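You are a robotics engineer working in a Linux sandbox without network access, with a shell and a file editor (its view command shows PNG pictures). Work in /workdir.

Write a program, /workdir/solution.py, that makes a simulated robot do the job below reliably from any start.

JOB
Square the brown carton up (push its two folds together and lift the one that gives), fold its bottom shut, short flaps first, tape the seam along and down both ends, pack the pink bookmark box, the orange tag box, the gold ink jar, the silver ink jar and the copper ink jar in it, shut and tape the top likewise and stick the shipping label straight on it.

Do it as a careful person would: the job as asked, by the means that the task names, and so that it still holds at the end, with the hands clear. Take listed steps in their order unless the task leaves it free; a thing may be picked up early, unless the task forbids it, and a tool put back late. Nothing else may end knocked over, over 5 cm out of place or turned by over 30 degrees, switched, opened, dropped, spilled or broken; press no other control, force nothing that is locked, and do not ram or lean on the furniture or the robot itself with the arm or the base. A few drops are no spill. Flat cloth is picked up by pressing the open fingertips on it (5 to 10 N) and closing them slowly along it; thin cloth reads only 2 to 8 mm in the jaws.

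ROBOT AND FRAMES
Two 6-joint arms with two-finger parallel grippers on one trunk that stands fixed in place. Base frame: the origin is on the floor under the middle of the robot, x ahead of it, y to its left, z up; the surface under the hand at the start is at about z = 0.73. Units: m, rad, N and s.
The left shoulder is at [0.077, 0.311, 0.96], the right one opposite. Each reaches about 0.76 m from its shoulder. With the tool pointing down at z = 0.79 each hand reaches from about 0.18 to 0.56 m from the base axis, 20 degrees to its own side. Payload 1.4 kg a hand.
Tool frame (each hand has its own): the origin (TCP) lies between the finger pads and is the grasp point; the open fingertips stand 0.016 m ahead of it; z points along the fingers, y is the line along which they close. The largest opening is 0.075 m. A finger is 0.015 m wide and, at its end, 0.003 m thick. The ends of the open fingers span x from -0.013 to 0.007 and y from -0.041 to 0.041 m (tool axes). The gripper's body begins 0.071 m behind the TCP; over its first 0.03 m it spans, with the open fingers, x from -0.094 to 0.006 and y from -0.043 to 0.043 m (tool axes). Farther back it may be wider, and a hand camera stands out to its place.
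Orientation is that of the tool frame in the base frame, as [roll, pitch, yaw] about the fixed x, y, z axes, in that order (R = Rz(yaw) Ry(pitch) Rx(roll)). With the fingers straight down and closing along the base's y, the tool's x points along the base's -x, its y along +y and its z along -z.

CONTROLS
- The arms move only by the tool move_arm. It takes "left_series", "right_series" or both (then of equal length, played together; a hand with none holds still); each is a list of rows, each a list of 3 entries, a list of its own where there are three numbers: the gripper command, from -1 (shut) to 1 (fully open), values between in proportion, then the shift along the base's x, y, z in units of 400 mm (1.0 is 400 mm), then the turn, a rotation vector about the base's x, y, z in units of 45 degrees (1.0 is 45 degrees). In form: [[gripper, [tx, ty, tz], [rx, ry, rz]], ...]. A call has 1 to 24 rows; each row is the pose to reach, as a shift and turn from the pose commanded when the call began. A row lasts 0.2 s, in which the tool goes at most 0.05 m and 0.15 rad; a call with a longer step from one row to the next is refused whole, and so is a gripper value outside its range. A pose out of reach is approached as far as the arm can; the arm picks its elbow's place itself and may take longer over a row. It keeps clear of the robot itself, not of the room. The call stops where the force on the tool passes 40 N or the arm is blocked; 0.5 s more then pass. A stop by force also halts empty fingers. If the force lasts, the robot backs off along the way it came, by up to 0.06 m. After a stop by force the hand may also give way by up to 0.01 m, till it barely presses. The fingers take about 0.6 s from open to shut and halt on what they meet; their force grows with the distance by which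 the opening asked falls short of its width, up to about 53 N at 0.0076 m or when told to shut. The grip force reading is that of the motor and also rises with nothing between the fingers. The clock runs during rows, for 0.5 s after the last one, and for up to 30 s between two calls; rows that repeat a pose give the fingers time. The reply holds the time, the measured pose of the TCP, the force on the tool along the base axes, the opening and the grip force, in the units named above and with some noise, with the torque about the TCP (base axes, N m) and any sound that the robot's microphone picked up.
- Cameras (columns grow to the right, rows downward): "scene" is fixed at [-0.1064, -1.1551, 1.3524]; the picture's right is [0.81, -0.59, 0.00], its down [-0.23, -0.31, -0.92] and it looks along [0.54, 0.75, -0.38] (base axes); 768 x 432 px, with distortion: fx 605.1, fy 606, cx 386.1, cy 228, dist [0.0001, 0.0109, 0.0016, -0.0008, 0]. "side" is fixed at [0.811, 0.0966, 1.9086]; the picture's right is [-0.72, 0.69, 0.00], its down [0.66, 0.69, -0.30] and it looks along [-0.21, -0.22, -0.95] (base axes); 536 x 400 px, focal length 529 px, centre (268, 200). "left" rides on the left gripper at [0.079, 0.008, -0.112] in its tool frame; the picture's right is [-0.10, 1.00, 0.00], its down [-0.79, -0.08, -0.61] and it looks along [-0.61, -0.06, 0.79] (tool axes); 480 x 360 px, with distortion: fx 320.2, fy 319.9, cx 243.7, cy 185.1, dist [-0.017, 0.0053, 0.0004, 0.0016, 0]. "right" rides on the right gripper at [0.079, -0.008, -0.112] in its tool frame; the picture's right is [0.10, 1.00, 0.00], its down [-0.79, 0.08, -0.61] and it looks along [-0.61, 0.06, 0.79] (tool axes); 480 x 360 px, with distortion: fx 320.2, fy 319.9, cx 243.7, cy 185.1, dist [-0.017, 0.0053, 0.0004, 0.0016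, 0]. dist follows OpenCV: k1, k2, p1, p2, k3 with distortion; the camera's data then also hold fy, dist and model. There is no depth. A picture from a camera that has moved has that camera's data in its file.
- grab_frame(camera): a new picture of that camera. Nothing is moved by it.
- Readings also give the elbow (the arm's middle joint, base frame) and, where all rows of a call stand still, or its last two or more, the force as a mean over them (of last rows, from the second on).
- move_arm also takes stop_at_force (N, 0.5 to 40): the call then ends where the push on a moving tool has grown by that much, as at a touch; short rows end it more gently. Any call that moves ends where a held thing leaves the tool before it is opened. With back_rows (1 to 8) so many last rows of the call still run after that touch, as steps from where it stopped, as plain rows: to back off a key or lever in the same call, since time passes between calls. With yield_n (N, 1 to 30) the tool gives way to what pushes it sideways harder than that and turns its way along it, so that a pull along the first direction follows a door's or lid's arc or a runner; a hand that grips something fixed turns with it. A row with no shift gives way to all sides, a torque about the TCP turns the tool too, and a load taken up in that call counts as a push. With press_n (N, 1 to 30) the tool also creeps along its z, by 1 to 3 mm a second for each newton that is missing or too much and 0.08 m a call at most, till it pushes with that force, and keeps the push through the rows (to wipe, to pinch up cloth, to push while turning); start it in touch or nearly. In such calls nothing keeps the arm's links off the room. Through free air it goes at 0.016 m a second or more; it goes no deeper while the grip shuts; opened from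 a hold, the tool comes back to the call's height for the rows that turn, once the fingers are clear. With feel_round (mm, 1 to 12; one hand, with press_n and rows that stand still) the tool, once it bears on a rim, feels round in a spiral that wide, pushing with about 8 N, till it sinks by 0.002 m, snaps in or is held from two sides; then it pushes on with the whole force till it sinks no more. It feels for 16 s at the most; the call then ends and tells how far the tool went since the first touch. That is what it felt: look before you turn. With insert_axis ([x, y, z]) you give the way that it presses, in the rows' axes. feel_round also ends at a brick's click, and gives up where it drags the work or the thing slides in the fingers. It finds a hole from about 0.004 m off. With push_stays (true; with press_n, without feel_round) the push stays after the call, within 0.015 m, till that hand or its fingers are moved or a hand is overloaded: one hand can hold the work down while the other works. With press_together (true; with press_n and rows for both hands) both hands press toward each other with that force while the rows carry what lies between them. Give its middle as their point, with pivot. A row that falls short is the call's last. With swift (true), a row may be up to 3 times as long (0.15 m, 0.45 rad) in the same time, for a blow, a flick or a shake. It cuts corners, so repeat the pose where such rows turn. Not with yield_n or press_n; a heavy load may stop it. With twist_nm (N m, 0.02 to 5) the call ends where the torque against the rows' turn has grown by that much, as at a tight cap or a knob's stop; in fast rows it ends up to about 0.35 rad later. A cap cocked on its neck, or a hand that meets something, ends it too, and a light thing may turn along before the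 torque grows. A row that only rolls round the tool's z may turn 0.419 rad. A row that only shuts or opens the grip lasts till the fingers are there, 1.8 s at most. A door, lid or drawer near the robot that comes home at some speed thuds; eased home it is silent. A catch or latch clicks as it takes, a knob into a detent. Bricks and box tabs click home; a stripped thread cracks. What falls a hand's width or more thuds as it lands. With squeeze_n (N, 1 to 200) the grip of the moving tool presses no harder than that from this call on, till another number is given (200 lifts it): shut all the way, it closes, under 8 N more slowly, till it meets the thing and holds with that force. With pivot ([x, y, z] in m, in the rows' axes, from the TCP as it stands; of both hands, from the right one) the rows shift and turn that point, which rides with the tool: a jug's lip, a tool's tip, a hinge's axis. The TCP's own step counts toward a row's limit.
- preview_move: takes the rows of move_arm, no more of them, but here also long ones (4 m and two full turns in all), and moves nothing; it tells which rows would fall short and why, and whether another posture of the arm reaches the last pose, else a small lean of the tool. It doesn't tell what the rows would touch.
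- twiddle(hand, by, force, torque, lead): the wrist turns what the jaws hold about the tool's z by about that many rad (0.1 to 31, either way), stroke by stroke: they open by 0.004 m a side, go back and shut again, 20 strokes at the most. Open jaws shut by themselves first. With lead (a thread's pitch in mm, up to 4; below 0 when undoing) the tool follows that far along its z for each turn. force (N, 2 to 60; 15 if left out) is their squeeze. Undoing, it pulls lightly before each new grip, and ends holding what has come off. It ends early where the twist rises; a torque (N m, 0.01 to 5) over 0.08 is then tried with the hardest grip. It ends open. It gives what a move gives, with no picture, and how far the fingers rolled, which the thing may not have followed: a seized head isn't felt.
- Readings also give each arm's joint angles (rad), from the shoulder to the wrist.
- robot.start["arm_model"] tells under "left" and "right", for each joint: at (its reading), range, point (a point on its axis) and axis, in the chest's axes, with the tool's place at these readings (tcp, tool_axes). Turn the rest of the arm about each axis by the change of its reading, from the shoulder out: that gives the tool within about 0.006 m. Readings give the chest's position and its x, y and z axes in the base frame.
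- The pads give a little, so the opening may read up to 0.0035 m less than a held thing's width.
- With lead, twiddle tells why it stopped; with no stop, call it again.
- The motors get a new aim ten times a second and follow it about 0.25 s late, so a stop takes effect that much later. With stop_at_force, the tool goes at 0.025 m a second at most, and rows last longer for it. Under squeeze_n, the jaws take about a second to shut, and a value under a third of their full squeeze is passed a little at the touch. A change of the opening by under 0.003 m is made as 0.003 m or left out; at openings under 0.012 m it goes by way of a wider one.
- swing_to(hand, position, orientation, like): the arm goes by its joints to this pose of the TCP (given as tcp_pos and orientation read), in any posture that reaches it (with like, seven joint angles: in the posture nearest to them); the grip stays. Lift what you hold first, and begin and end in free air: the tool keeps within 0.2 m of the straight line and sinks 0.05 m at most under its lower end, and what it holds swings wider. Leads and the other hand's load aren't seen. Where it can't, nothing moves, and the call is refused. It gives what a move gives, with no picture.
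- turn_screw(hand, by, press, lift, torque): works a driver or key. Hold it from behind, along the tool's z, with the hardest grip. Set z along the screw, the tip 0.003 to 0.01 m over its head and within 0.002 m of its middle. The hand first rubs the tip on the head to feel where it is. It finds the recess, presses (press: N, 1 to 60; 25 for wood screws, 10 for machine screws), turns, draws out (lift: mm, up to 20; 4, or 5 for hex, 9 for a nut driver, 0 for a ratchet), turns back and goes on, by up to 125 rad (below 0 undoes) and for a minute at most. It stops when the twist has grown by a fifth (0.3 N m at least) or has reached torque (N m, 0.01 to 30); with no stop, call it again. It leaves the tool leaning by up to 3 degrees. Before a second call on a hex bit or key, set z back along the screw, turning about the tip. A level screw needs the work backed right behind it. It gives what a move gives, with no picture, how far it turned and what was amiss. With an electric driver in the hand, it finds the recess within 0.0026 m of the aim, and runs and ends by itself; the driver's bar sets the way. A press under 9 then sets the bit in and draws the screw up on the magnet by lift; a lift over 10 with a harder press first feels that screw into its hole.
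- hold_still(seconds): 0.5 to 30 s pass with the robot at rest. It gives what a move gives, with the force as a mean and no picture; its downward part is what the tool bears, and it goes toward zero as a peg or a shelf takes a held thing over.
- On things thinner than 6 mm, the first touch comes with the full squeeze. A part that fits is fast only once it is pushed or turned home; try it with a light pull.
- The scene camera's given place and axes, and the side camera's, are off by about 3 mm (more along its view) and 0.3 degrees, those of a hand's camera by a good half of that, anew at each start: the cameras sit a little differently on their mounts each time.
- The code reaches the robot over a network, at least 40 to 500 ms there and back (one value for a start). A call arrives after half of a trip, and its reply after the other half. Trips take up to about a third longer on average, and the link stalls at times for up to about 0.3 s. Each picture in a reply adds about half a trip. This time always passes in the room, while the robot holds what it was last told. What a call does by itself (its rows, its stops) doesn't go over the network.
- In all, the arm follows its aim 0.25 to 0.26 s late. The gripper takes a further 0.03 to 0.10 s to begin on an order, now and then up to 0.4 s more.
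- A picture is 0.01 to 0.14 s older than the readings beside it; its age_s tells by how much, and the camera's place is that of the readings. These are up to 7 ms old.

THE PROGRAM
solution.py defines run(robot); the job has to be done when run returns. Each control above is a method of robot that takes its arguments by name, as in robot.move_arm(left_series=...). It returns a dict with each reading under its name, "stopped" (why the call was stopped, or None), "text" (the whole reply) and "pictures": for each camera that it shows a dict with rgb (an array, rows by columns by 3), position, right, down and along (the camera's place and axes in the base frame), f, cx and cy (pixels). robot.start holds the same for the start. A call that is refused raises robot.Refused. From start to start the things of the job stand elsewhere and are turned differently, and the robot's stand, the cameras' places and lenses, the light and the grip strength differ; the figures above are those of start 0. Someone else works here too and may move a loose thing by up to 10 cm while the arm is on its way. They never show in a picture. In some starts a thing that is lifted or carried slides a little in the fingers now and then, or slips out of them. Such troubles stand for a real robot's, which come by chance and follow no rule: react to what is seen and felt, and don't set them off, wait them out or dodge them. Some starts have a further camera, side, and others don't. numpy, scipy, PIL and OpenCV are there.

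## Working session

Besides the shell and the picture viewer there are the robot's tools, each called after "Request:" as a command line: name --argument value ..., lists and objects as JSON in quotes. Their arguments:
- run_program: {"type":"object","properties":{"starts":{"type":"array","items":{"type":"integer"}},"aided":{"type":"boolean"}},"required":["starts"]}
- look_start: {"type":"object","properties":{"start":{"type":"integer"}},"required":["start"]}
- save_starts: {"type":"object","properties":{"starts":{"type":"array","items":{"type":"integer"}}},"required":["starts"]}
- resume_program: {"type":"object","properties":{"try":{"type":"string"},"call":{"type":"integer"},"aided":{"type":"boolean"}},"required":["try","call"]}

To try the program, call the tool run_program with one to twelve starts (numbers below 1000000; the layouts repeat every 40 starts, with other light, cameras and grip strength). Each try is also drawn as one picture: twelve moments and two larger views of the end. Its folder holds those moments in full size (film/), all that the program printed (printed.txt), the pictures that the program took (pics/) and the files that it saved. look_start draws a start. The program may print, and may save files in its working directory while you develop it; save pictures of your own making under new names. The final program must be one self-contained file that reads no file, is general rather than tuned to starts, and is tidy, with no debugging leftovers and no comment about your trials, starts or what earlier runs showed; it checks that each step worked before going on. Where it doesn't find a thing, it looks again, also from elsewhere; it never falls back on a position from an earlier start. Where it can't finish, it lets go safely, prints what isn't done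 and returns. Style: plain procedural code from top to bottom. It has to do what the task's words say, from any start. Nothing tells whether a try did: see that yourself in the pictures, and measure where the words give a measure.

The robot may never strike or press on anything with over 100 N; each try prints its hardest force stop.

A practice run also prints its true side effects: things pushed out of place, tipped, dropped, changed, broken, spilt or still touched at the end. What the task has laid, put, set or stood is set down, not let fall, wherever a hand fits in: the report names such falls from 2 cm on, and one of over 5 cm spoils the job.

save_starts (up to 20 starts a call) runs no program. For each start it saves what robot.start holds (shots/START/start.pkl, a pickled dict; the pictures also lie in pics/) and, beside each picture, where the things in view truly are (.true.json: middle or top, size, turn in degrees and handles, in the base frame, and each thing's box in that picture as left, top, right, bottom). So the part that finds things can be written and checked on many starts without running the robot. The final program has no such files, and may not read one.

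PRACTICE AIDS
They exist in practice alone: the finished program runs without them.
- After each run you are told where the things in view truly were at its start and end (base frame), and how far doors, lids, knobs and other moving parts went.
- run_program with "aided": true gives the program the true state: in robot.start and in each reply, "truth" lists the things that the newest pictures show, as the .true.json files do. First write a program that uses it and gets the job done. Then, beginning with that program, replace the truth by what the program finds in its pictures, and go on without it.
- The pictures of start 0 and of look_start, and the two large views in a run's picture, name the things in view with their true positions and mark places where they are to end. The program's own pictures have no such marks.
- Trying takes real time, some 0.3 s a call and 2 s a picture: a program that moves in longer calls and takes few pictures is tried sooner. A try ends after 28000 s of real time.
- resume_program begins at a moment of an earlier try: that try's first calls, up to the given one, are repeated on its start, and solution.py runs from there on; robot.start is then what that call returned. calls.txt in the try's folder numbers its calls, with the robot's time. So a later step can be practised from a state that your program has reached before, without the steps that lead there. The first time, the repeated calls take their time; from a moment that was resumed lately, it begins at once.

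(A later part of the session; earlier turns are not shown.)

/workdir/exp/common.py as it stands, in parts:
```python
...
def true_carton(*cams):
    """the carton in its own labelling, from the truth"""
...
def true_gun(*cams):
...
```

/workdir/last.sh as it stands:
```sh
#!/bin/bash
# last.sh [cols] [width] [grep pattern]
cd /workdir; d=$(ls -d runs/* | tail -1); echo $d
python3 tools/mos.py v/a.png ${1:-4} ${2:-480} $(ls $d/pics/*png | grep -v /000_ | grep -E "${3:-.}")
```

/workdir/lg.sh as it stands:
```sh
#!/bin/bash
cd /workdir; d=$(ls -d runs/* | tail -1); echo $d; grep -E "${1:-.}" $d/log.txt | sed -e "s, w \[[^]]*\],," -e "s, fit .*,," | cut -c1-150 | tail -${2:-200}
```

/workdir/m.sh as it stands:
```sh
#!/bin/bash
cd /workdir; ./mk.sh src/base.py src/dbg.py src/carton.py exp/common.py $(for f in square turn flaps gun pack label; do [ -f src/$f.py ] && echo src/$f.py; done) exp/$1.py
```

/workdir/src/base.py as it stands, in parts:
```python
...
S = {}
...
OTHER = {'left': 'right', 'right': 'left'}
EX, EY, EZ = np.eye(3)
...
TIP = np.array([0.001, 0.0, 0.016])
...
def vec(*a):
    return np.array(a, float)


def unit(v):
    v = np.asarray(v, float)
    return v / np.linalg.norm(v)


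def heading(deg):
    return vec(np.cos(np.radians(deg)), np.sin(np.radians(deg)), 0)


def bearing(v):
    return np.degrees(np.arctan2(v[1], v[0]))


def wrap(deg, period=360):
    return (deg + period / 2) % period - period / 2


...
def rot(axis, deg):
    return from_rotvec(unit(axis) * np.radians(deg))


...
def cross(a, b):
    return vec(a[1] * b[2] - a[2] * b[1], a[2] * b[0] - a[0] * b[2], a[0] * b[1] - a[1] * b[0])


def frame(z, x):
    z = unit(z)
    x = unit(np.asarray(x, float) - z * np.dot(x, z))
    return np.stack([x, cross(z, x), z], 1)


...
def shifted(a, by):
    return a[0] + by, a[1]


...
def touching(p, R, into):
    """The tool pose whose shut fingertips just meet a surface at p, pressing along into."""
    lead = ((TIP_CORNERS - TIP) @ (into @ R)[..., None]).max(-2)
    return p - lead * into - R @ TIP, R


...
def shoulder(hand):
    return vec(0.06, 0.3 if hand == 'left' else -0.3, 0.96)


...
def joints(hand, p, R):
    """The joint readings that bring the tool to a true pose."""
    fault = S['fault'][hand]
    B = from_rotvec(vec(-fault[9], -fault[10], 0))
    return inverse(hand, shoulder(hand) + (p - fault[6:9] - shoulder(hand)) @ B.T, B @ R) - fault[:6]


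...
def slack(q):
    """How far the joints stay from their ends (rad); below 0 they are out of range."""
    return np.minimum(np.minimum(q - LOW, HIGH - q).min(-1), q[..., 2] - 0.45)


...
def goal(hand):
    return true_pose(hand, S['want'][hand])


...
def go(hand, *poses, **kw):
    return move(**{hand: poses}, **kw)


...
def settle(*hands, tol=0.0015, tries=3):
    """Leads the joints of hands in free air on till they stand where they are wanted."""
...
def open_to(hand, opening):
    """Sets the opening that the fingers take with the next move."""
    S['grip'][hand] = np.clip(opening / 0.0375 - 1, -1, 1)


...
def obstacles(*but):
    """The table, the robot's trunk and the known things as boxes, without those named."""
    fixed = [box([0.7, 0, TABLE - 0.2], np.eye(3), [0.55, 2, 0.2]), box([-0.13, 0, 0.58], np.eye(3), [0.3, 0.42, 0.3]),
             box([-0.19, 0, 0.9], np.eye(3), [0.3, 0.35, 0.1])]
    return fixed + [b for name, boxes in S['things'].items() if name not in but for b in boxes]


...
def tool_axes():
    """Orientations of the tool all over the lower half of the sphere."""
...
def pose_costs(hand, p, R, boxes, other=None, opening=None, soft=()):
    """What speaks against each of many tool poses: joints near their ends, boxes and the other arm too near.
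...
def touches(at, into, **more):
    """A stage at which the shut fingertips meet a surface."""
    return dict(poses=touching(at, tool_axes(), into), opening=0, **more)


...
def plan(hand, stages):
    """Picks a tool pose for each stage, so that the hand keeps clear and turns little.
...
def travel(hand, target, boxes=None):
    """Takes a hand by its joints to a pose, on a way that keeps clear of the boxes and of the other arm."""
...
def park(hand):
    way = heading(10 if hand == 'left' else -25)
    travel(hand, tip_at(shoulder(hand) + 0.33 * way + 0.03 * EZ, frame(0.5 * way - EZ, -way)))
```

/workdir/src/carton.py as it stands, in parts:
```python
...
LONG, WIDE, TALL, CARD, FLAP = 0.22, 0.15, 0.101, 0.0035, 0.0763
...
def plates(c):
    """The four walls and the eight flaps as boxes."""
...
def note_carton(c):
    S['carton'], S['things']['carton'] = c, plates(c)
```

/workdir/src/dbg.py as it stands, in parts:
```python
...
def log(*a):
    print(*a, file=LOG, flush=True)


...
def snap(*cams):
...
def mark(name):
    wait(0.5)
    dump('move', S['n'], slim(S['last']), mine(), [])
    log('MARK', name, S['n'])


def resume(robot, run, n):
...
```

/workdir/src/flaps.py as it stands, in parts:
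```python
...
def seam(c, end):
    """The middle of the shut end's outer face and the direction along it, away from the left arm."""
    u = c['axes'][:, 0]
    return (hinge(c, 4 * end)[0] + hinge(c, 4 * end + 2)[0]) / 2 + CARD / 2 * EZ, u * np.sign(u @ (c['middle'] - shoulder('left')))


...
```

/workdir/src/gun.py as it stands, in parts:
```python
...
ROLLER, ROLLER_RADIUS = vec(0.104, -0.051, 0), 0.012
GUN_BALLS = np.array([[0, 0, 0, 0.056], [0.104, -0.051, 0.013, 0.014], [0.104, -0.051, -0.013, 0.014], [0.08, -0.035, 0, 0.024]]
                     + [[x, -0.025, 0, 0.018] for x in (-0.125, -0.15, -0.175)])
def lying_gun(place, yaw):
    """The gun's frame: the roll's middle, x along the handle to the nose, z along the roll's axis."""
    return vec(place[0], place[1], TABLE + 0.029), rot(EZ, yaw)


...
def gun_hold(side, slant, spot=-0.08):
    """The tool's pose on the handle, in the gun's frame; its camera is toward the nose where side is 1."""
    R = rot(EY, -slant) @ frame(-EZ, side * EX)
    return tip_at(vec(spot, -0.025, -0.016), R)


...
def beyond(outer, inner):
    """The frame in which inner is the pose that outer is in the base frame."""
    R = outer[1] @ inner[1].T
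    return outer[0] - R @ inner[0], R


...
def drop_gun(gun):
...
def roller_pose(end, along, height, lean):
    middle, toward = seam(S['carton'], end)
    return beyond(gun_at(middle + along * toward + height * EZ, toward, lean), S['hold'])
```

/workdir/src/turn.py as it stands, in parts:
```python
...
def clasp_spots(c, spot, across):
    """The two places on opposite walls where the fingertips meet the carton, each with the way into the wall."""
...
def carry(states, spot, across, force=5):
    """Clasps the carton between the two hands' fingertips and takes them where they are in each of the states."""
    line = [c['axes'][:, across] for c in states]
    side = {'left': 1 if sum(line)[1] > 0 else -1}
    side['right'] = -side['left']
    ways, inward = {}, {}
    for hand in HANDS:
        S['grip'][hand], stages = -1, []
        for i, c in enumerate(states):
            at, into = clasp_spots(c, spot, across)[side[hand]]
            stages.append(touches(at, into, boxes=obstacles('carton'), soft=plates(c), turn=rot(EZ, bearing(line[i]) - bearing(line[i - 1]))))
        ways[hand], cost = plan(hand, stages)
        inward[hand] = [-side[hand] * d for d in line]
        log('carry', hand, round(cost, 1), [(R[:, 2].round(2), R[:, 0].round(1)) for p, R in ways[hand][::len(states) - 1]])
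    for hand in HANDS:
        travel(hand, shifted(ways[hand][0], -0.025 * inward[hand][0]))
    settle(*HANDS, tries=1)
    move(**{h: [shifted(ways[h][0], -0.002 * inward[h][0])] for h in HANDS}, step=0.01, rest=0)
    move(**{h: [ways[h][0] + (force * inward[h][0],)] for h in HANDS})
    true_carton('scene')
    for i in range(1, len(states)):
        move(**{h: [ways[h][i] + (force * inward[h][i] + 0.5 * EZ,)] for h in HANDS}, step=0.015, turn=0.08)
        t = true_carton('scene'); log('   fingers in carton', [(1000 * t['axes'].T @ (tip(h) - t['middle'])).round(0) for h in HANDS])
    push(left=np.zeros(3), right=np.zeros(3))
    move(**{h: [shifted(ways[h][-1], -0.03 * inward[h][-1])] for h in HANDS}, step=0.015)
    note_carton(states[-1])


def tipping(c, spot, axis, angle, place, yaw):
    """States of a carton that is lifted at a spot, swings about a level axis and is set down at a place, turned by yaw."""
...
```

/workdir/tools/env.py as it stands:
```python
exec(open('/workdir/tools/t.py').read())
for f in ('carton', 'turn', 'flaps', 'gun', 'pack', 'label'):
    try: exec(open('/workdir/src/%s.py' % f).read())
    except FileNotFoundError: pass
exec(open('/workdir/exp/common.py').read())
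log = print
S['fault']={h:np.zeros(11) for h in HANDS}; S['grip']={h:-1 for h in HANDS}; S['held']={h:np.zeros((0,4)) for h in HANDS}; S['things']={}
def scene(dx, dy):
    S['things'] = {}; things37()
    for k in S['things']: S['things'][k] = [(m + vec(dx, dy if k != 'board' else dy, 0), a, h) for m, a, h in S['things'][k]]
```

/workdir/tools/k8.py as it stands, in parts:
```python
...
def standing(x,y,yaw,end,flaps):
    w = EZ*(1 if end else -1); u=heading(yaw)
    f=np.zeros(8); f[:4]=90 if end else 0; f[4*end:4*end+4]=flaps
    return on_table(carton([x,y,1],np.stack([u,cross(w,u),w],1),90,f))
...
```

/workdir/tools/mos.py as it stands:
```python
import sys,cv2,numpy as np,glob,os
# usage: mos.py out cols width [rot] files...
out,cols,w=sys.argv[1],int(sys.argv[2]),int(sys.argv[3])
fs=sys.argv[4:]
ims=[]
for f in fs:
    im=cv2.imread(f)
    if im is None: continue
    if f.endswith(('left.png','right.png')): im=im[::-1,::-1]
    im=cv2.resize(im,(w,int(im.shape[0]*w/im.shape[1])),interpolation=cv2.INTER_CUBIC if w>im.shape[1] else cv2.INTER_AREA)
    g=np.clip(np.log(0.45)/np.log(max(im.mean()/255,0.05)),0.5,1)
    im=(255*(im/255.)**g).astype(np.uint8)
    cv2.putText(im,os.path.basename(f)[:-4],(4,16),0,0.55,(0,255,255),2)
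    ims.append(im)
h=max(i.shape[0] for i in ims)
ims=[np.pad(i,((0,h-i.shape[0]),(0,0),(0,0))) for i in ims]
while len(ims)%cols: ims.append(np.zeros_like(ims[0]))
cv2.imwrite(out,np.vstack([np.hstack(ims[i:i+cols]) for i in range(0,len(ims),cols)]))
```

```bash
cd /workdir; cat tools/k8.py | head -22; cat > tools/k10.py <<'EOF'
import sys; sys.path.insert(0,'tools')
from k8 import *
S['want']={}
def setup(end,x,y,rel=-56):
    yaw=bearing(vec(x,y,0)-shoulder('right'))+rel
    c=standing(x,y,yaw,end,[90]*4); note_carton(c)
    S['hold']=beyond((np.zeros(3),np.eye(3)),gun_hold(1,22))
    S['held']['right']=np.c_[S['hold'][0] + GUN_BALLS[:, :3] @ S['hold'][1].T, GUN_BALLS[:, 3]]
    return c
L,R=LONG/2+CARD,ROLLER_RADIUS
if __name__=='__main__':
 for end in (0,1):
  for x,y in ((.42,-.2),(.451,-.197),(.5,-.2),(.45,-.12)):
    c=setup(end,x,y); mid,s=seam(c,end); v=cross(EZ,s)
    for al in (40,55,70,85):
        path=[roller_pose(end,*a) for a in ((0,R,10),(-.06,R,al*.5),(-L,R,al*.8),(-L-R,0,al),(-L-R,-.06,al),(-L-R-.04,-.06,al))]
        qs=[joints('right',*p) for p in path]
        print(end,x,y,al,'room',np.round([slack(q) for q in qs],2),end=' ')
        best=(np.inf,)
        for a in np.arange(-.09,.06,.03):
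          for b in (.045,.06):
            p,Rr=touching(mid+a*s+b*v,tool_axes(),-EZ)
            cost=np.max([pose_costs('left',p,Rr,obstacles('carton'),q,0,plates(c)) for q in qs],0)
            cost+=((1+Rr[:,2,2])/.3)**2*.3
            i=cost.argmin()
            if cost[i]<best[0]: best=(round(cost[i],1),round(a,2),b,Rr[i][:,2].round(2),Rr[i][:,0].round(1))
        print(*best,flush=True)
EOF
time python3 tools/k10.py
```

```text
import sys; sys.path.insert(0,'tools')
from env import *
import env
out=[]
env.log=lambda *a: out.append(a)
scene(0,0); S['things']={k:v for k,v in S['things'].items() if k in ()}
def standing(x,y,yaw,end,flaps):
    w = EZ*(1 if end else -1); u=heading(yaw)
    f=np.zeros(8); f[:4]=90 if end else 0; f[4*end:4*end+4]=flaps
    return on_table(carton([x,y,1],np.stack([u,cross(w,u),w],1),90,f))
def tcost(hand,c,k):
    most,last=(55,120) if k%2 else (45,92)
    held=[(a,a,CARD) for a in np.linspace(0,most,3)]
    pushed=[(most+12,most-5,.02),(most+30,most-23,.035),(last,most-40,.035)]
    sides=np.arange(-.045,.046,.0225) if k%2 else np.arange(-.08,.081,.04)
    try: tuck_way(hand,c,k,held+pushed,sides)
    except Exception as e: return 99
    return min(99,out[-1][2].max())
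def gcost(c,yaw,slant):
    top=max(hinge(c,k)[0][2] for k in range(8))+.003
    o=vec(*c['middle'][:2],top); s=heading(yaw)
    hold=beyond((np.zeros(3),np.eye(3)),gun_hold(1,slant))
0 0.42 -0.2 40 room [0.85 0.87 0.75 0.65 0.42 0.49] 0.4 -0.06 0.06 [-0.   -0.64 -0.77] [-0.9  0.3 -0.2]
0 0.42 -0.2 55 room [0.85 0.79 0.65 0.53 0.35 0.45] 0.3 -0.09 0.06 [-0.   -0.64 -0.77] [-0.9  0.3 -0.2]
0 0.42 -0.2 70 room [0.85 0.7  0.54 0.38 0.33 0.29] 0.4 -0.09 0.045 [-0.31 -0.7  -0.64] [-0.9  0.1  0.3]
0 0.42 -0.2 85 room [ 0.85  0.61  0.43  0.17 -0.15  0.02] 0.4 -0.09 0.045 [-0.31 -0.7  -0.64] [-0.9  0.1  0.3]
0 0.451 -0.197 40 room [0.88 0.92 0.78 0.67 0.45 0.51] 0.4 -0.09 0.06 [-0.   -0.64 -0.77] [-0.9  0.3 -0.2]
0 0.451 -0.197 55 room [0.88 0.83 0.67 0.54 0.37 0.47] 0.4 -0.09 0.06 [-0.06 -0.76 -0.64] [-0.8  0.4 -0.4]
0 0.451 -0.197 70 room [0.88 0.74 0.55 0.43 0.34 0.39] 0.4 -0.09 0.045 [-0.06 -0.76 -0.64] [-0.8  0.4 -0.4]
0 0.451 -0.197 85 room [ 0.88  0.65  0.44  0.14 -0.16 -0.03] 0.4 -0.09 0.06 [-0.06 -0.76 -0.64] [-0.8  0.4 -0.4]
0 0.5 -0.2 40 room [0.9  1.03 0.86 0.74 0.53 0.57] 0.8 -0.09 0.06 [ 0.06 -0.86 -0.5 ] [-0.7  0.3 -0.6]
0 0.5 -0.2 55 room [0.9  0.93 0.73 0.6  0.44 0.51] 0.8 -0.09 0.06 [ 0.06 -0.86 -0.5 ] [-0.5  0.4 -0.8]
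0 0.5 -0.2 70 room [0.9  0.83 0.61 0.48 0.4  0.48] 0.8 -0.09 0.06 [ 0.06 -0.86 -0.5 ] [-0.5  0.4 -0.8]
0 0.5 -0.2 85 room [ 0.9   0.73  0.5   0.14 -0.14 -0.04] 0.6 -0.09 0.06 [-0.06 -0.76 -0.64] [-0.5 -0.5  0.7]
0 0.45 -0.12 40 room [0.89 0.98 0.82 0.7  0.49 0.54] 0.2 -0.03 0.06 [-0.   -0.64 -0.77] [-0.9  0.3 -0.2]
0 0.45 -0.12 55 room [0.89 0.88 0.7  0.57 0.41 0.49] 0.2 -0.03 0.06 [-0.   -0.64 -0.77] [-0.9  0.3 -0.2]
0 0.45 -0.12 70 room [0.89 0.79 0.58 0.45 0.37 0.47] 0.2 -0.03 0.06 [-0.   -0.64 -0.77] [-0.9  0.3 -0.2]
0 0.45 -0.12 85 room [ 0.89  0.69  0.47  0.14 -0.16 -0.04] 0.2 -0.03 0.06 [-0.   -0.64 -0.77] [-0.9  0.3 -0.2]
1 0.42 -0.2 40 room [0.79 0.56 0.45 0.37 0.19 0.28] 0.2 -0.09 0.06 [-0.25 -0.59 -0.77] [-0.9  0.4  0. ]
1 0.42 -0.2 55 room [0.79 0.48 0.37 0.32 0.22 0.34] 0.2 -0.09 0.06 [-0.25 -0.59 -0.77] [-0.9  0.4  0. ]
1 0.42 -0.2 70 room [0.79 0.4  0.31 0.32 0.09 0.29] 0.2 -0.09 0.06 [-0.25 -0.59 -0.77] [-0.9  0.4  0. ]
1 0.42 -0.2 85 room [ 0.79  0.33  0.29 -0.21 -0.4  -0.22] 0.2 -0.09 0.06 [-0.25 -0.59 -0.77] [-0.9  0.4  0. ]
1 0.451 -0.197 40 room [0.87 0.63 0.49 0.41 0.24 0.31] 0.4 -0.09 0.06 [-0.   -0.64 -0.77] [-0.9  0.3 -0.2]
1 0.451 -0.197 55 room [0.87 0.54 0.41 0.34 0.25 0.35] 0.4 -0.09 0.06 [-0.06 -0.76 -0.64] [-0.8  0.4 -0.4]
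1 0.451 -0.197 70 room [0.87 0.46 0.34 0.33 0.02 0.2 ] 0.4 -0.09 0.045 [-0.06 -0.76 -0.64] [-0.8  0.4 -0.4]
1 0.451 -0.197 85 room [ 0.87  0.38  0.31 -0.22 -0.41 -0.26] 0.4 -0.09 0.045 [-0.31 -0.7  -0.64] [-0.6 -0.3  0.7]
1 0.5 -0.2 40 room [0.9  0.75 0.59 0.49 0.34 0.39] 0.4 -0.09 0.06 [-0.06 -0.76 -0.64] [-0.8  0.4 -0.4]
1 0.5 -0.2 55 room [0.9  0.66 0.49 0.41 0.33 0.41] 0.4 -0.09 0.06 [-0.06 -0.76 -0.64] [-0.8  0.4 -0.4]
1 0.5 -0.2 70 room [0.9  0.57 0.41 0.32 0.01 0.13] 0.4 -0.09 0.06 [-0.06 -0.76 -0.64] [-0.8  0.4 -0.4]
1 0.5 -0.2 85 room [ 0.9   0.48  0.38 -0.2  -0.38 -0.26] 0.4 -0.09 0.06 [-0.06 -0.76 -0.64] [-0.8  0.4 -0.4]
1 0.45 -0.12 40 room [0.89 0.69 0.54 0.45 0.29 0.35] 0.2 -0.03 0.06 [-0.   -0.64 -0.77] [-0.9  0.3 -0.2]
1 0.45 -0.12 55 room [0.89 0.6  0.45 0.37 0.29 0.38] 0.2 0.0 0.06 [-0.   -0.64 -0.77] [-1.  0.  0.]
1 0.45 -0.12 70 room [0.89 0.51 0.37 0.33 0.   0.15] 0.2 -0.03 0.06 [-0.   -0.64 -0.77] [-0.9  0.3 -0.2]
1 0.45 -0.12 85 room [ 0.89  0.43  0.34 -0.22 -0.4  -0.27] 0.2 -0.03 0.06 [-0.   -0.64 -0.77] [-0.9  0.3 -0.2]
real	0m49.593s
user	0m48.875s
sys	0m0.844s
```

```bash
cd /workdir; cat >> src/gun.py <<'EOF'


def steady(end, others):
    """The left fingertips press on the carton's far corner, clear of the right arm at these joint angles."""
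    c = S['carton']
    middle, along = seam(c, end)
    choices = [touching(middle + a * along + 0.058 * cross(EZ, along), tool_axes(), -EZ) for a in (-0.085, -0.06, -0.03)]
    p, R = [np.concatenate(part) for part in zip(*choices)]
    cost = np.max([pose_costs('left', p, R, obstacles('carton'), q, 0, plates(c)) for q in others], 0) + 3 * (1 + R[:, 2, 2]) ** 2
    hold = p[cost.argmin()], R[cost.argmin()]
    log('steady', cost.min(), hold[1][:, 2].round(2), hold[1][:, 0].round(2))
    go('left', shifted(goal('left'), 0.03 * EZ - 0.01 * along) + (0 * EZ,), step=0.01)
    S['point']['left'], S['grip']['left'] = TIP, -1
    travel('left', shifted(hold, 0.03 * EZ))
    settle('left', tries=1)
    go('left', shifted(hold, 0.004 * EZ), step=0.01, rest=0)
    go('left', hold + (-13 * EZ,))
EOF
cat > exp/a4.py <<'EOF'

def run(robot):
    resume(robot, '054_start37', 236)
    L, R = LONG / 2 + CARD, ROLLER_RADIUS
    s = seam(S['carton'], 0)[1]
    S['point']['right'] = S['hold'][0] + S['hold'][1] @ ROLLER
    def at(along, height, lean, fs=0, fz=0):
        return roller_pose(0, along, height, lean) + (fs * s + fz * EZ,)
    go('right', at(L + R + .04, .03, 0), at(L + R + .03, -.06, -10), step=.02)
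    settle('right', tries=1)
    go('right', at(L + R + .004, -.06, -10), step=.008, rest=0)
    go('right', at(L + R, -.06, -10, -5))
    true_carton('scene')
    go('right', at(L + R, -.012, -10, -5), step=.006)
    true_carton('scene')
    go('right', at(L + R, -.003, -8, -3), step=.003)
    go('right', at(L + .7 * R, .7 * R, -3, -2, -2), step=.003)
    go('right', at(L, R, 3, 0, -4), step=.003)
    true_carton('scene')
    go('right', at(L - .03, R, 10, 0, -5), at(0, R, 12, 0, -5), step=.012)
    true_carton('scene')
    way = [at(-.06, R, 30, 0, -5), at(-L + .01, R, 45, 0, -5), at(-L, R, 48, 1, -4), at(-L - .7 * R, .7 * R, 52, 2, -2), at(-L - R, 0, 55, 4, -1), at(-L - R, -.01, 55, 6), at(-L - R, -.06, 55, 6)]
    steady(0, [joints('right', *w[:2]) for w in way])
    true_carton('scene')
    mark('steady')
    for w in way:
        go('right', w, step=.008)
        true_carton('scene')
    go('right', at(-L - R, -.06, 55), at(-L - R - .05, -.04, 55), step=.008)
    true_carton('scene')
    go('right', at(-L - R - .05, .05, 45))
    go('left', shifted(goal('left'), 0.03 * EZ) + (0 * EZ,), step=0.01)
    mark('taped')
EOF
./m.sh a4; python3 tools/dry.py 054_start37 236; grep -v '^  #' /tmp/dry/log.txt | grep -v '> #' | head
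```

```text
dry ok 39 calls 351 s
resumed 054_start37 236 301.3
steady 0.3828020753803685 [-0.06 -0.76 -0.64] [-0.78  0.44 -0.44]
travel left 0.002 [0.021 0.026]
MARK steady 256
MARK taped 275
```

Request:
resume_program --try "054_start37" --call 236 --aided true

```text
start 37: the program ran to its end; ended at 356 s after 39 calls; force stops 0; side effects: tape gun is still touched; picture: runs/057_start37/film.png
truly, at the start (base frame, m): brown carton middle [0.46, -0.155, 0.732], turned -90.0 degrees; pink bookmark box middle [0.385, 0.105, 0.746], turned -90.0 degrees; brown carton inside top [0.415, -0.155, 0.808], turned -90.0 degrees; orange tag box middle [0.47, 0.105, 0.75], turned -90.0 degrees; gold ink jar middle [0.548, 0.169, 0.754], turned -90.0 degrees; silver ink jar middle [0.548, 0.105, 0.754], turned -90.0 degrees; copper ink jar middle [0.548, 0.041, 0.754], turned -90.0 degrees; shipping label middle [0.677, 0.04, 0.805], turned -90.0 degrees; brown carton left bottom flap middle [0.375, -0.12, 0.738], turned to 0.0 degrees (shut 90.0, open 0.0); brown carton front bottom flap middle [0.371, -0.155, 0.732], turned to 0.0 degrees (shut 90.0, open 0.0); brown carton left wall middle [0.46, -0.12, 0.738], turned to 2.0 degrees (shut 90.0, open 0.0); brown carton back bottom flap middle [0.371, -0.305, 0.741], turned to 0.0 degrees (shut 90.0, open 0.0); brown carton right bottom flap middle [0.375, -0.34, 0.734], turned to -0.0 degrees (shut 90.0, open 0.0); brown carton back wall middle [0.46, -0.305, 0.741], turned to 178.0 degrees (shut 90.0, open 0.0); brown carton left top flap middle [0.545, -0.12, 0.738], turned to 0.0 degrees (shut 90.0, open 0.0); brown carton right wall middle [0.46, -0.34, 0.734], turned to 2.0 degrees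 (shut 90.0, open 0.0)
truly, at the end (base frame, m): brown carton middle [0.512, -0.142, 0.856], turned 137.0 degrees; pink bookmark box middle [0.385, 0.105, 0.746], turned -90.0 degrees; brown carton inside top [0.46, -0.198, 0.901], turned 137.0 degrees; orange tag box middle [0.47, 0.105, 0.75], turned -90.0 degrees; gold ink jar middle [0.548, 0.169, 0.754], turned -90.0 degrees; silver ink jar middle [0.548, 0.105, 0.754], turned -90.0 degrees; copper ink jar middle [0.548, 0.041, 0.754], turned -90.0 degrees; shipping label middle [0.677, 0.04, 0.805], turned -90.0 degrees; red tape gun middle [0.274, -0.016, 1.096], turned -46.0 degrees; brown carton right bottom flap middle [0.402, -0.147, 0.902], turned to 91.5 degrees (shut 90.0, open 0.0); brown carton front bottom flap middle [0.486, -0.17, 0.907], turned to 90.4 degrees (shut 90.0, open 0.0); brown carton right wall middle [0.375, -0.12, 0.856], turned to 87.4 degrees (shut 90.0, open 0.0); brown carton back bottom flap middle [0.429, -0.222, 0.907], turned to 90.2 degrees (shut 90.0, open 0.0); brown carton right top flap middle [0.376, -0.12, 0.772], turned to -0.0 degrees (shut 90.0, open 0.0); brown carton left bottom flap middle [0.512, -0.245, 0.901], turned to 93.5 degrees (shut 90.0, open 0.0); brown carton back wall middle [0.402, -0.25, 0.856], turned to 92.6 degrees (shut 90.0, open 0.0)
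truly, parts that move: brown carton left bottom flap turns from 90 (shut) to 0 (open) degrees: 0 at the start, 0 to 93.5 on the way, 93.5 at the end; brown carton front bottom flap turns from 90 (shut) to 0 (open) degrees: 0 at the start, 0 to 90.4 on the way, 90.4 at the end; brown carton left wall turns from 90 (shut) to 0 (open) degrees: 2 at the start, 2 to 2 on the way, 2 at the end; brown carton back bottom flap turns from 90 (shut) to 0 (open) degrees: 0 at the start, 0 to 90.4 on the way, 90.2 at the end; brown carton right bottom flap turns from 90 (shut) to 0 (open) degrees: -0 at the start, -0 to 91.6 on the way, 91.5 at the end; brown carton back wall turns from 90 (shut) to 0 (open) degrees: 178 at the start, 92.6 to 178 on the way, 92.6 at the end; brown carton left top flap turns from 90 (shut) to 0 (open) degrees: 0 at the start, 0 to 0 on the way, 0 at the end; brown carton right wall turns from 90 (shut) to 0 (open) degrees: 2 at the start, 2 to 87.4 on the way, 87.4 at the end
```

```bash
cd /workdir; ./lg.sh | sed -e 's/\[90.*//' | cut -c1-120; ./last.sh 3 512 'scene' >/dev/null
```

```text
runs/057_start37
resumed 054_start37 236 301.3
  #237 r [ 556. -315.  850.] e [ 1. -3.  2.] F [ 0. -1. -3.] w21.8/58 
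  #238 r [ 557. -309.  847.] e [ 1.  3. -1.] F [ 1. -1. -2.] w21.8/59 
  #239 r [ 543. -295.  846.] e [ 5. -2. -3.] F [ 5. -4. -3.] w21.8/59 
  #240 r [ 540. -291.  843.] e [ 5. -1. -6.] F [ 7. -8. -2.] w21.8/59 
   > #241 carton [ 451. -197.  856.] u [ 0.67 -0.74  0.  ] open 87 
  #242 r [ 538. -292.  891.] e [ 3. -2. -5.] F [ 0. -3. -8.] w21.8/58 
     ! heard: rip, rip
   > #243 carton [ 451. -197.  856.] u [ 0.67 -0.74  0.  ] open 87 
  #244 r [ 541. -293.  900.] e [ 5. -3. -6.] F [ 7. -5. -3.] w21.8/60 
  #245 r [ 539. -290.  910.] e [ 6. -3. -7.] F [ 6. -4. -2.] w21.8/59 
  #246 r [ 534. -297.  910.] e [  7. -16. -11.] F [ 5. -4. -0.] w21.8/59 
   > #247 carton [ 451. -198.  856.] u [ 0.67 -0.74 -0.  ] open 87 
  #248 r [ 442. -196.  916.] e [-9.  1. -5.] F [ 3. -1.  3.] w21.8/58 
     ! heard: rip
   > #249 carton [ 451. -198.  856.] u [ 0.67 -0.74 -0.  ] open 87 
steady 0.3828020753803685 [-0.06 -0.76 -0.64] [-0.78  0.44 -0.44]
  #250 l [ 384. -124.  925.] e [  1.   0. -14.] F [ 0. -0. -2.] w30.0/0 
travel left 0.002 [0.021 0.026]
  #251 l [434. -92. 938.] e [-2.  3. -5.] F [-5.  3. -1.] w0.0/46 
     ! heard: rip
  #252 l [437. -97. 945.] e [ 0. -1.  2.] F [-5.  3. -1.] w0.0/45 
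  #253 l [435. -96. 920.] e [-2. -1.  3.] F [1. 1. 2.] w0.0/45 
  #254 l [433. -97. 908.] e [-4. -2. -5.] F [ 1.  0. 17.] w0.0/45 
   > #255 carton [ 449. -199.  856.] u [ 0.67 -0.74  0.  ] open 87 
MARK steady 256
  #257 r [ 407. -152.  918.] e [-4.  1. -3.] F [ 3. -0.  2.] w21.8/59 
     ! heard: rip, rip
   > #258 carton [ 449. -199.  856.] u [ 0.67 -0.74  0.  ] open 87 
  #259 r [ 373. -113.  908.] e [ -8.   8. -13.] F [-1.  2. -2.] w21.8/59 
     ! heard: rip
   > #260 carton [ 449. -199.  856.] u [ 0.67 -0.74  0.  ] open 87 
  #261 r [ 365. -118.  901.] e [ -9.  -5. -20.] F [ 0. -1. -2.] w21.8/59 
   > #262 carton [ 449. -199.  856.] u [ 0.67 -0.74  0.  ] open 87 
  #263 r [ 369. -121.  914.] e [ -0. -14.  -4.] F [ 0. -0. -2.] w21.8/59 
   > #264 carton [ 449. -199.  856.] u [ 0.67 -0.74  0.  ] open 87 
  #265 r [ 369. -124.  914.] e [  2. -20.   5.] F [ 0.  1. -2.] w21.8/60 
   > #266 carton [ 449. -199.  856.] u [ 0.67 -0.74 -0.  ] open 87 
  #267 r [ 371. -125.  914.] e [  4. -21.  15.] F [-3.  4.  0.] w21.8/60 
   > #268 carton [ 449. -199.  856.] u [ 0.67 -0.74 -0.  ] open 87 
  #269 r [ 368. -131.  864.] e [  1. -27.  15.] F [-3.  3. -3.] w21.8/59 
     ! heard: rip
   > #270 carton [ 459. -199.  856.] u [ 0.73 -0.69 -0.  ] open 87 
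  #271 r [334. -69. 868.] e [ 1. -1. -1.] F [ 1. -4. -5.] w21.8/59 
   > #272 carton [ 459. -199.  856.] u [ 0.73 -0.69 -0.  ] open 87 
  #273 r [333. -66. 961.] e [-0.  1.  2.] F [ 0.  1. -7.] w21.8/59 
     ! heard: snap
  #274 l [435. -94. 931.] e [ -2.   1. -12.] F [-0.  1. -1.] w0.0/45 
MARK taped 275
```

View /workdir/v/a.png

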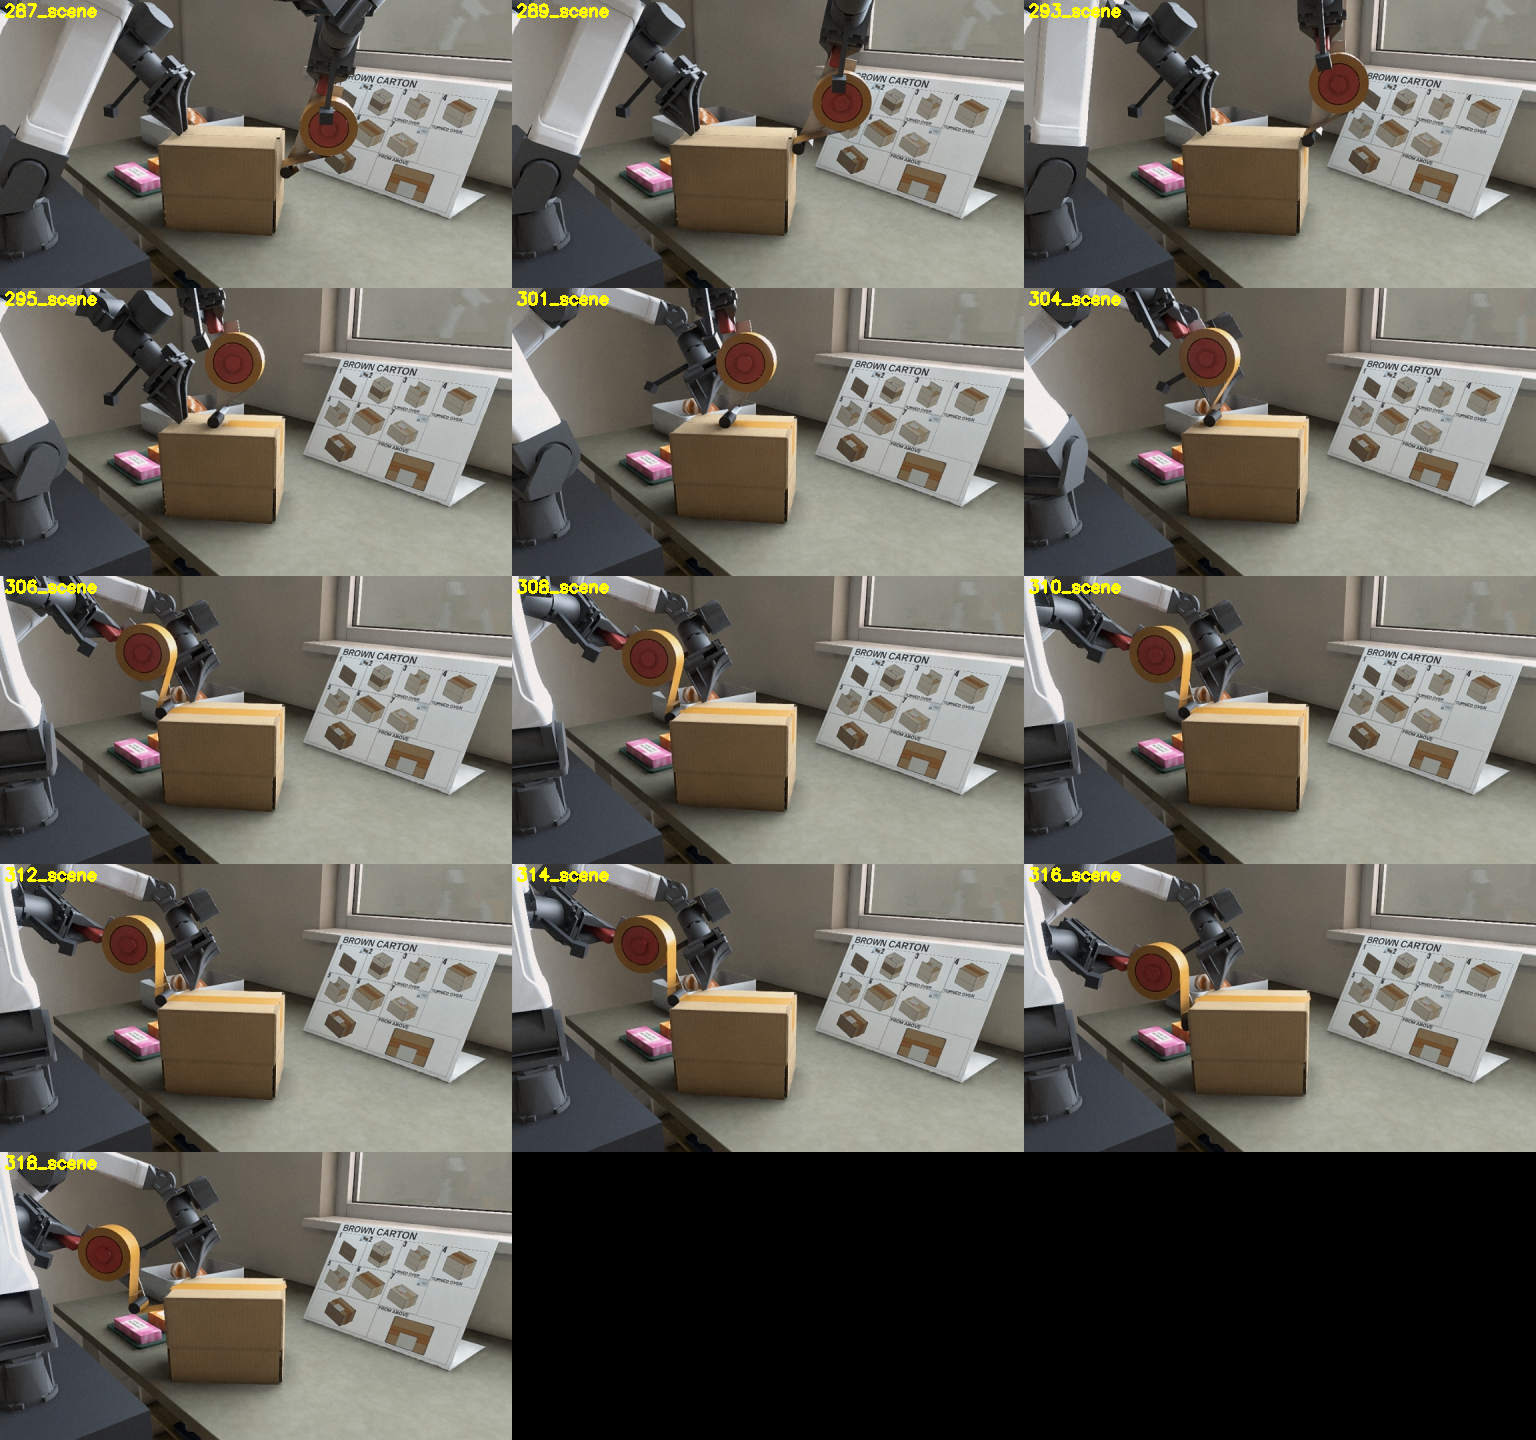

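```bash
cd /workdir; cat > tools/k11.py <<'EOF'
import sys; sys.path.insert(0,'tools')
from k8 import *
for x,y,yaw in ((.451,-.197,-42),(.451,-.197,-48),(.43,-.22,-60),(.41,-.2,-75),(.5,-.2,-45)):
  c=standing(x,y,yaw,0,[90]*4)
  for spot in (vec(0,.055,.03),):
    states=tipping(c,spot,-heading(yaw),90,vec(.43,-.23,0),-60-yaw)
    line=[s['axes'][:,0] for s in states]
    for hand,side in (('left',-1),('right',1)):
        stages=[touches(*clasp_spots(s,spot,0)[side],boxes=obstacles('carton'),soft=plates(s)) for s in states]
        way,cost=plan(hand,stages)
        print(x,y,yaw,hand,round(cost,1),way and [(p.round(2),R[:,2].round(2),R[:,0].round(1)) for p,R in way[::len(states)-1]])
EOF
time python3 tools/k11.py
```

```text
0.451 -0.197 -42 left 0.0 [(array([ 0.32, -0.15,  0.83]), array([ 0.19, -0.92, -0.34]), array([-0. ,  0.3, -0.9])), (array([ 0.34, -0.13,  0.87]), array([ 0.19, -0.92, -0.34]), array([-0. ,  0.3, -0.9]))]
0.451 -0.197 -42 right 0.0 [(array([ 0.5 , -0.33,  0.84]), array([ 0.32,  0.81, -0.5 ]), array([-0.6, -0.2, -0.8])), (array([ 0.46, -0.36,  0.87]), array([ 0.32,  0.81, -0.5 ]), array([-0.6, -0.2, -0.8]))]
0.451 -0.197 -48 left 0.0 [(array([ 0.33, -0.13,  0.83]), array([ 0.19, -0.92, -0.34]), array([-0. ,  0.3, -0.9])), (array([ 0.34, -0.13,  0.87]), array([ 0.19, -0.92, -0.34]), array([-0. ,  0.3, -0.9]))]
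0.451 -0.197 -48 right 0.0 [(array([ 0.48, -0.33,  0.84]), array([ 0.32,  0.81, -0.5 ]), array([-0.6, -0.2, -0.8])), (array([ 0.46, -0.36,  0.87]), array([ 0.32,  0.81, -0.5 ]), array([-0.6, -0.2, -0.8]))]
0.43 -0.22 -60 left 0.0 [(array([ 0.32, -0.13,  0.83]), array([ 0.19, -0.92, -0.34]), array([-0. ,  0.3, -0.9])), (array([ 0.34, -0.13,  0.87]), array([ 0.19, -0.92, -0.34]), array([-0. ,  0.3, -0.9]))]
0.43 -0.22 -60 right 0.0 [(array([ 0.44, -0.36,  0.84]), array([ 0.25,  0.59, -0.77]), array([-0.2,  0.8,  0.5])), (array([ 0.46, -0.36,  0.87]), array([ 0.25,  0.59, -0.77]), array([-0.2,  0.8,  0.5]))]
0.41 -0.2 -75 left 0.0 [(array([ 0.32, -0.09,  0.83]), array([ 0.19, -0.92, -0.34]), array([-0. ,  0.3, -0.9])), (array([ 0.34, -0.13,  0.87]), array([ 0.19, -0.92, -0.34]), array([-0. ,  0.3, -0.9]))]
0.41 -0.2 -75 right 0.0 [(array([ 0.38, -0.34,  0.84]), array([ 0.6 ,  0.47, -0.64]), array([-0.7,  0.7, -0.2])), (array([ 0.45, -0.36,  0.87]), array([ 0.6 ,  0.47, -0.64]), array([-0.7,  0.7, -0.2]))]
0.5 -0.2 -45 left 0.0 [(array([ 0.38, -0.14,  0.83]), array([ 0.19, -0.92, -0.34]), array([-0. ,  0.3, -0.9])), (array([ 0.34, -0.13,  0.87]), array([ 0.19, -0.92, -0.34]), array([-0. ,  0.3, -0.9]))]
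0.5 -0.2 -45 right 0.0 [(array([ 0.54, -0.33,  0.84]), array([ 0.42,  0.64, -0.64]), array([-0.3,  0.8,  0.6])), (array([ 0.46, -0.36,  0.87]), array([ 0.42,  0.64, -0.64]), array([-0.3,  0.8,  0.6]))]
real	0m2.146s
user	0m3.742s
sys	0m0.126s
```

```bash
cd /workdir; cat >> src/base.py <<'EOF'


def camera_mount(hand):
    """The hand camera's place and its axes (right, down, along) in the tool frame."""
    s = 1 if hand == 'left' else -1
    right, along = vec(-0.10 * s, 1, 0), unit(vec(-0.61, -0.06 * s, 0.79))
    right = unit(right - along * (right @ along))
    return vec(0.079, 0.008 * s, -0.112), np.stack([right, cross(along, right), along], 1)


def aim_camera(hand, target, toward, distance):
    """Brings a hand's camera to look at a target, as nearly along toward as the arm allows."""
    at, axes = camera_mount(hand)
    sight = unit(axes @ vec(0, -0.22, 1))
    R = np.concatenate([tool_axes()] * 3)
    far = distance * np.repeat([1, 0.85, 1.2], len(tool_axes()))
    p = target - far[:, None] * (R @ sight) - R @ at
    cost = pose_costs(hand, p, R, obstacles(), S['want'][OTHER[hand]], 0.075) + 12 * (1 - R @ sight @ unit(toward)) + np.abs(far / distance - 1) * 2
    i = cost.argmin()
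    log('aim', hand, cost[i].round(1), (R[i] @ sight).round(2), far[i])
    travel(hand, (p[i], R[i]))
EOF
python3 - <<'EOF'
import re
s=open('/workdir/src/turn.py').read()
s=s.replace("turn=rot(EZ, bearing(line[i]) - bearing(line[i - 1]))))","turn=rot(EZ, bearing(line[i]) - bearing(line[i - 1])),\n                                  dislike=lambda R, into=into: 1.5 * (1 - R[..., 2] @ into) ** 2))")
open('/workdir/src/turn.py','w').write(s)
EOF
cat > exp/a5.py <<'EOF'

def run(robot):
    resume(robot, '057_start37', 275)
    c = true_carton('scene', 'side'); note_carton(c)
    park('left')
    gun = lying_gun((.47, -.56), 45)
    travel('right', shifted(beyond(gun, S['hold']), .06 * EZ))
    drop_gun(gun)
    S['point']['right'] = TIP
    true_gun('scene')
    park('right')
    middle, s = seam(c, 0)
    open_to('left', .075)
    aim_camera('left', middle - .11 * s - .04 * EZ, s - .4 * EZ, .25)
    snap('left')
    mark('gun down')
    spot = vec(0, .055, .03)
    carry(tipping(c, spot, -s, 90, vec(.43, -.23, 0), wrap(-60 - bearing(s))), spot, 0)
    note_carton(true_carton('scene', 'side'))
    park('left')
    mark('lying')
EOF
./m.sh a5; python3 tools/dry.py 057_start37 275; grep -v '^  #' /tmp/dry/log.txt | grep -v '> #' | grep -v fingers| cut -c1-200 | head -20
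```

```text
dry ok 39 calls 410 s
resumed 057_start37 275 356.1
travel left 0.003 [0.026 0.145]
travel right 0.003 [0.07  0.033]
travel right 0.003 [0.016 0.135]
aim left 0.0 [ 0.69 -0.6  -0.41] 0.25
travel left 0.044 [0.145 0.074]
MARK gun down 289
carry left 0.4 [(array([ 0.64, -0.69, -0.34]), array([-0.5, -0.1, -0.8])), (array([ 0.64, -0.69, -0.34]), array([-0.5, -0.1, -0.8]))]
carry right 3.5 [(array([ 0.19,  0.74, -0.64]), array([0.4, 0.5, 0.7])), (array([ 0.19,  0.74, -0.64]), array([0.4, 0.5, 0.7]))]
travel left 0.001 [ 0.074 -0.001]
travel right 0.003 [0.135 0.019]
travel left 0.003 [0.014 0.145]
MARK lying 314
```

Request:
resume_program --try "057_start37" --call 275 --aided true

```text
start 37: the program crashed; ended at 389 s after 15 calls; force stops 0; side effects: none; picture: runs/058_start37/film.png
truly, at the start (base frame, m): brown carton middle [0.46, -0.155, 0.732], turned -90.0 degrees; pink bookmark box middle [0.385, 0.105, 0.746], turned -90.0 degrees; brown carton inside top [0.415, -0.155, 0.808], turned -90.0 degrees; orange tag box middle [0.47, 0.105, 0.75], turned -90.0 degrees; gold ink jar middle [0.548, 0.169, 0.754], turned -90.0 degrees; silver ink jar middle [0.548, 0.105, 0.754], turned -90.0 degrees; copper ink jar middle [0.548, 0.041, 0.754], turned -90.0 degrees; shipping label middle [0.677, 0.04, 0.805], turned -90.0 degrees; brown carton left bottom flap middle [0.375, -0.12, 0.738], turned to 0.0 degrees (shut 90.0, open 0.0); brown carton front bottom flap middle [0.371, -0.155, 0.732], turned to 0.0 degrees (shut 90.0, open 0.0); brown carton left wall middle [0.46, -0.12, 0.738], turned to 2.0 degrees (shut 90.0, open 0.0); brown carton back bottom flap middle [0.371, -0.305, 0.741], turned to 0.0 degrees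 (shut 90.0, open 0.0); brown carton right bottom flap middle [0.375, -0.34, 0.734], turned to -0.0 degrees (shut 90.0, open 0.0); brown carton back wall middle [0.46, -0.305, 0.741], turned to 178.0 degrees (shut 90.0, open 0.0); brown carton left top flap middle [0.545, -0.12, 0.738], turned to 0.0 degrees (shut 90.0, open 0.0); brown carton right wall middle [0.46, -0.34, 0.734], turned to 2.0 degrees (shut 90.0, open 0.0)
truly, at the end (base frame, m): brown carton middle [0.512, -0.142, 0.856], turned 137.0 degrees; pink bookmark box middle [0.385, 0.105, 0.746], turned -90.0 degrees; brown carton inside top [0.46, -0.198, 0.901], turned 137.0 degrees; orange tag box middle [0.47, 0.105, 0.75], turned -90.0 degrees; gold ink jar middle [0.548, 0.169, 0.754], turned -90.0 degrees; silver ink jar middle [0.548, 0.105, 0.754], turned -90.0 degrees; copper ink jar middle [0.548, 0.041, 0.754], turned -90.0 degrees; shipping label middle [0.677, 0.04, 0.805], turned -90.0 degrees; brown carton right wall middle [0.375, -0.12, 0.856], turned to 87.4 degrees (shut 90.0, open 0.0); brown carton right top flap middle [0.376, -0.12, 0.772], turned to -0.0 degrees (shut 90.0, open 0.0); brown carton right bottom flap middle [0.402, -0.147, 0.902], turned to 91.5 degrees (shut 90.0, open 0.0); brown carton back wall middle [0.402, -0.25, 0.856], turned to 92.6 degrees (shut 90.0, open 0.0); brown carton back bottom flap middle [0.429, -0.222, 0.907], turned to 90.2 degrees (shut 90.0, open 0.0); brown carton back top flap middle [0.403, -0.249, 0.768], turned to 1.4 degrees (shut 90.0, open 0.0); brown carton front bottom flap middle [0.486, -0.17, 0.907], turned to 90.4 degrees (shut 90.0, open 0.0); brown carton front top flap middle [0.512, -0.142, 0.768], turned to -0.3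 degrees (shut 90.0, open 0.0)
truly, parts that move: brown carton left bottom flap turns from 90 (shut) to 0 (open) degrees: 0 at the start, 0 to 93.5 on the way, 93.5 at the end; brown carton front bottom flap turns from 90 (shut) to 0 (open) degrees: 0 at the start, 0 to 90.4 on the way, 90.4 at the end; brown carton left wall turns from 90 (shut) to 0 (open) degrees: 2 at the start, 2 to 87.4 on the way, 87.4 at the end; brown carton back bottom flap turns from 90 (shut) to 0 (open) degrees: 0 at the start, 0 to 90.4 on the way, 90.2 at the end; brown carton right bottom flap turns from 90 (shut) to 0 (open) degrees: -0 at the start, -0 to 91.6 on the way, 91.5 at the end; brown carton back wall turns from 90 (shut) to 0 (open) degrees: 178 at the start, 92.6 to 178 on the way, 92.6 at the end; brown carton left top flap turns from 90 (shut) to 0 (open) degrees: 0 at the start, 0 to 0 on the way, -0 at the end; brown carton right wall turns from 90 (shut) to 0 (open) degrees: 2 at the start, 2 to 87.4 on the way, 87.4 at the end
Traceback (most recent call last):
  File "solution.py", line 1152, in run
    carry(tipping(c, spot, -s, 90, vec(.43, -.23, 0), wrap(-60 - bearing(s))), spot, 0)
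    ~~~~~^^^^^^^^^^^^^^^^^^^^^^^^^^^^^^^^^^^^^^^^^^^^^^^^^^^^^^^^^^^^^^^^^^^^^^^^^^^^^^
  File "solution.py", line 815, in carry
    travel(hand, shifted(ways[hand][0], -0.025 * inward[hand][0]))
    ~~~~~~^^^^^^^^^^^^^^^^^^^^^^^^^^^^^^^^^^^^^^^^^^^^^^^^^^^^^^^^
  File "solution.py", line 473, in travel
    raise Trouble('the %s arm was stopped on its way' % hand)
<run_path>.Trouble: the left arm was stopped on its way
```

```bash
cd /workdir; ./lg.sh | sed -e 's/\[9[0-9]\. .*//' | cut -c1-120 | tail -42; ./last.sh 4 400 >/dev/null
```

```text
runs/058_start37
resumed 057_start37 275 356.1
   > #277 carton [ 457. -196.  856.] u [ 0.73 -0.68 -0.  ] open 87 
travel left 0.003 [0.026 0.145]
  #278 l [384. 360. 985.] e [-1.  3. -5.] F [ 3. -0.  1.] w0.0/45 
travel right 0.003 [0.07  0.033]
  #279 r [ 652. -271.  957.] e [ 72. 252. 138.] F [-1.  0. -3.] w21.8/59 
  #280 r [ 577. -526.  819.] e [-3. -3. -0.] F [-2.  1. -4.] w21.8/59 
  #281 r [ 579. -530.  774.] e [-0. -7.  3.] F [-1.  0. -2.] w21.8/59 
  #282 r [ 581. -530.  759.] e [ 1. -7. -0.] F [-0. -2.  0.] w21.8/59 
  #283 r [ 580. -529.  759.] e [ 1. -6. -0.] F [0. 2. 2.] w49.8/0 
  #284 r [ 580. -528.  815.] e [ 0. -5.  1.] F [-0.  1. -0.] w49.8/0 
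   > #285 {'name': 'red tape gun', 'centre': [0.446, -0.598, 0.759], 'size': [0.307, 0.125, 0.058], 'yaw': 44.0, 'tilt':
travel right 0.003 [0.016 0.135]
  #286 r [ 358. -437.  991.] e [-1.  2.  1.] F [ 2. -2.  2.] w49.8/0 
aim left 0.0 [ 0.69 -0.6  -0.41] 0.25
travel left 0.044 [0.145 0.074]
  #287 l [316. -49. 905.] e [ -2.   2. -11.] F [1. 0. 2.] w75.0/0 
MARK gun down 289
carry left 0.4 [(array([ 0.64, -0.69, -0.34]), array([-0.5, -0.1, -0.8])), (array([ 0.64, -0.69, -0.34]), array([-0.5, -
carry right 3.5 [(array([ 0.19,  0.74, -0.64]), array([0.4, 0.5, 0.7])), (array([ 0.19,  0.74, -0.64]), array([0.4, 0.5,
travel left 0.001 [ 0.074 -0.001]
  #290 l [ 336. -118.  842.] e [21. 21. 16.] F [-1.  1.  2.] w0.0/46 
     ! left hand out of reach, approached as far as the arm can: row 12 (row 12: the arm would meet the robot's body; sh
```

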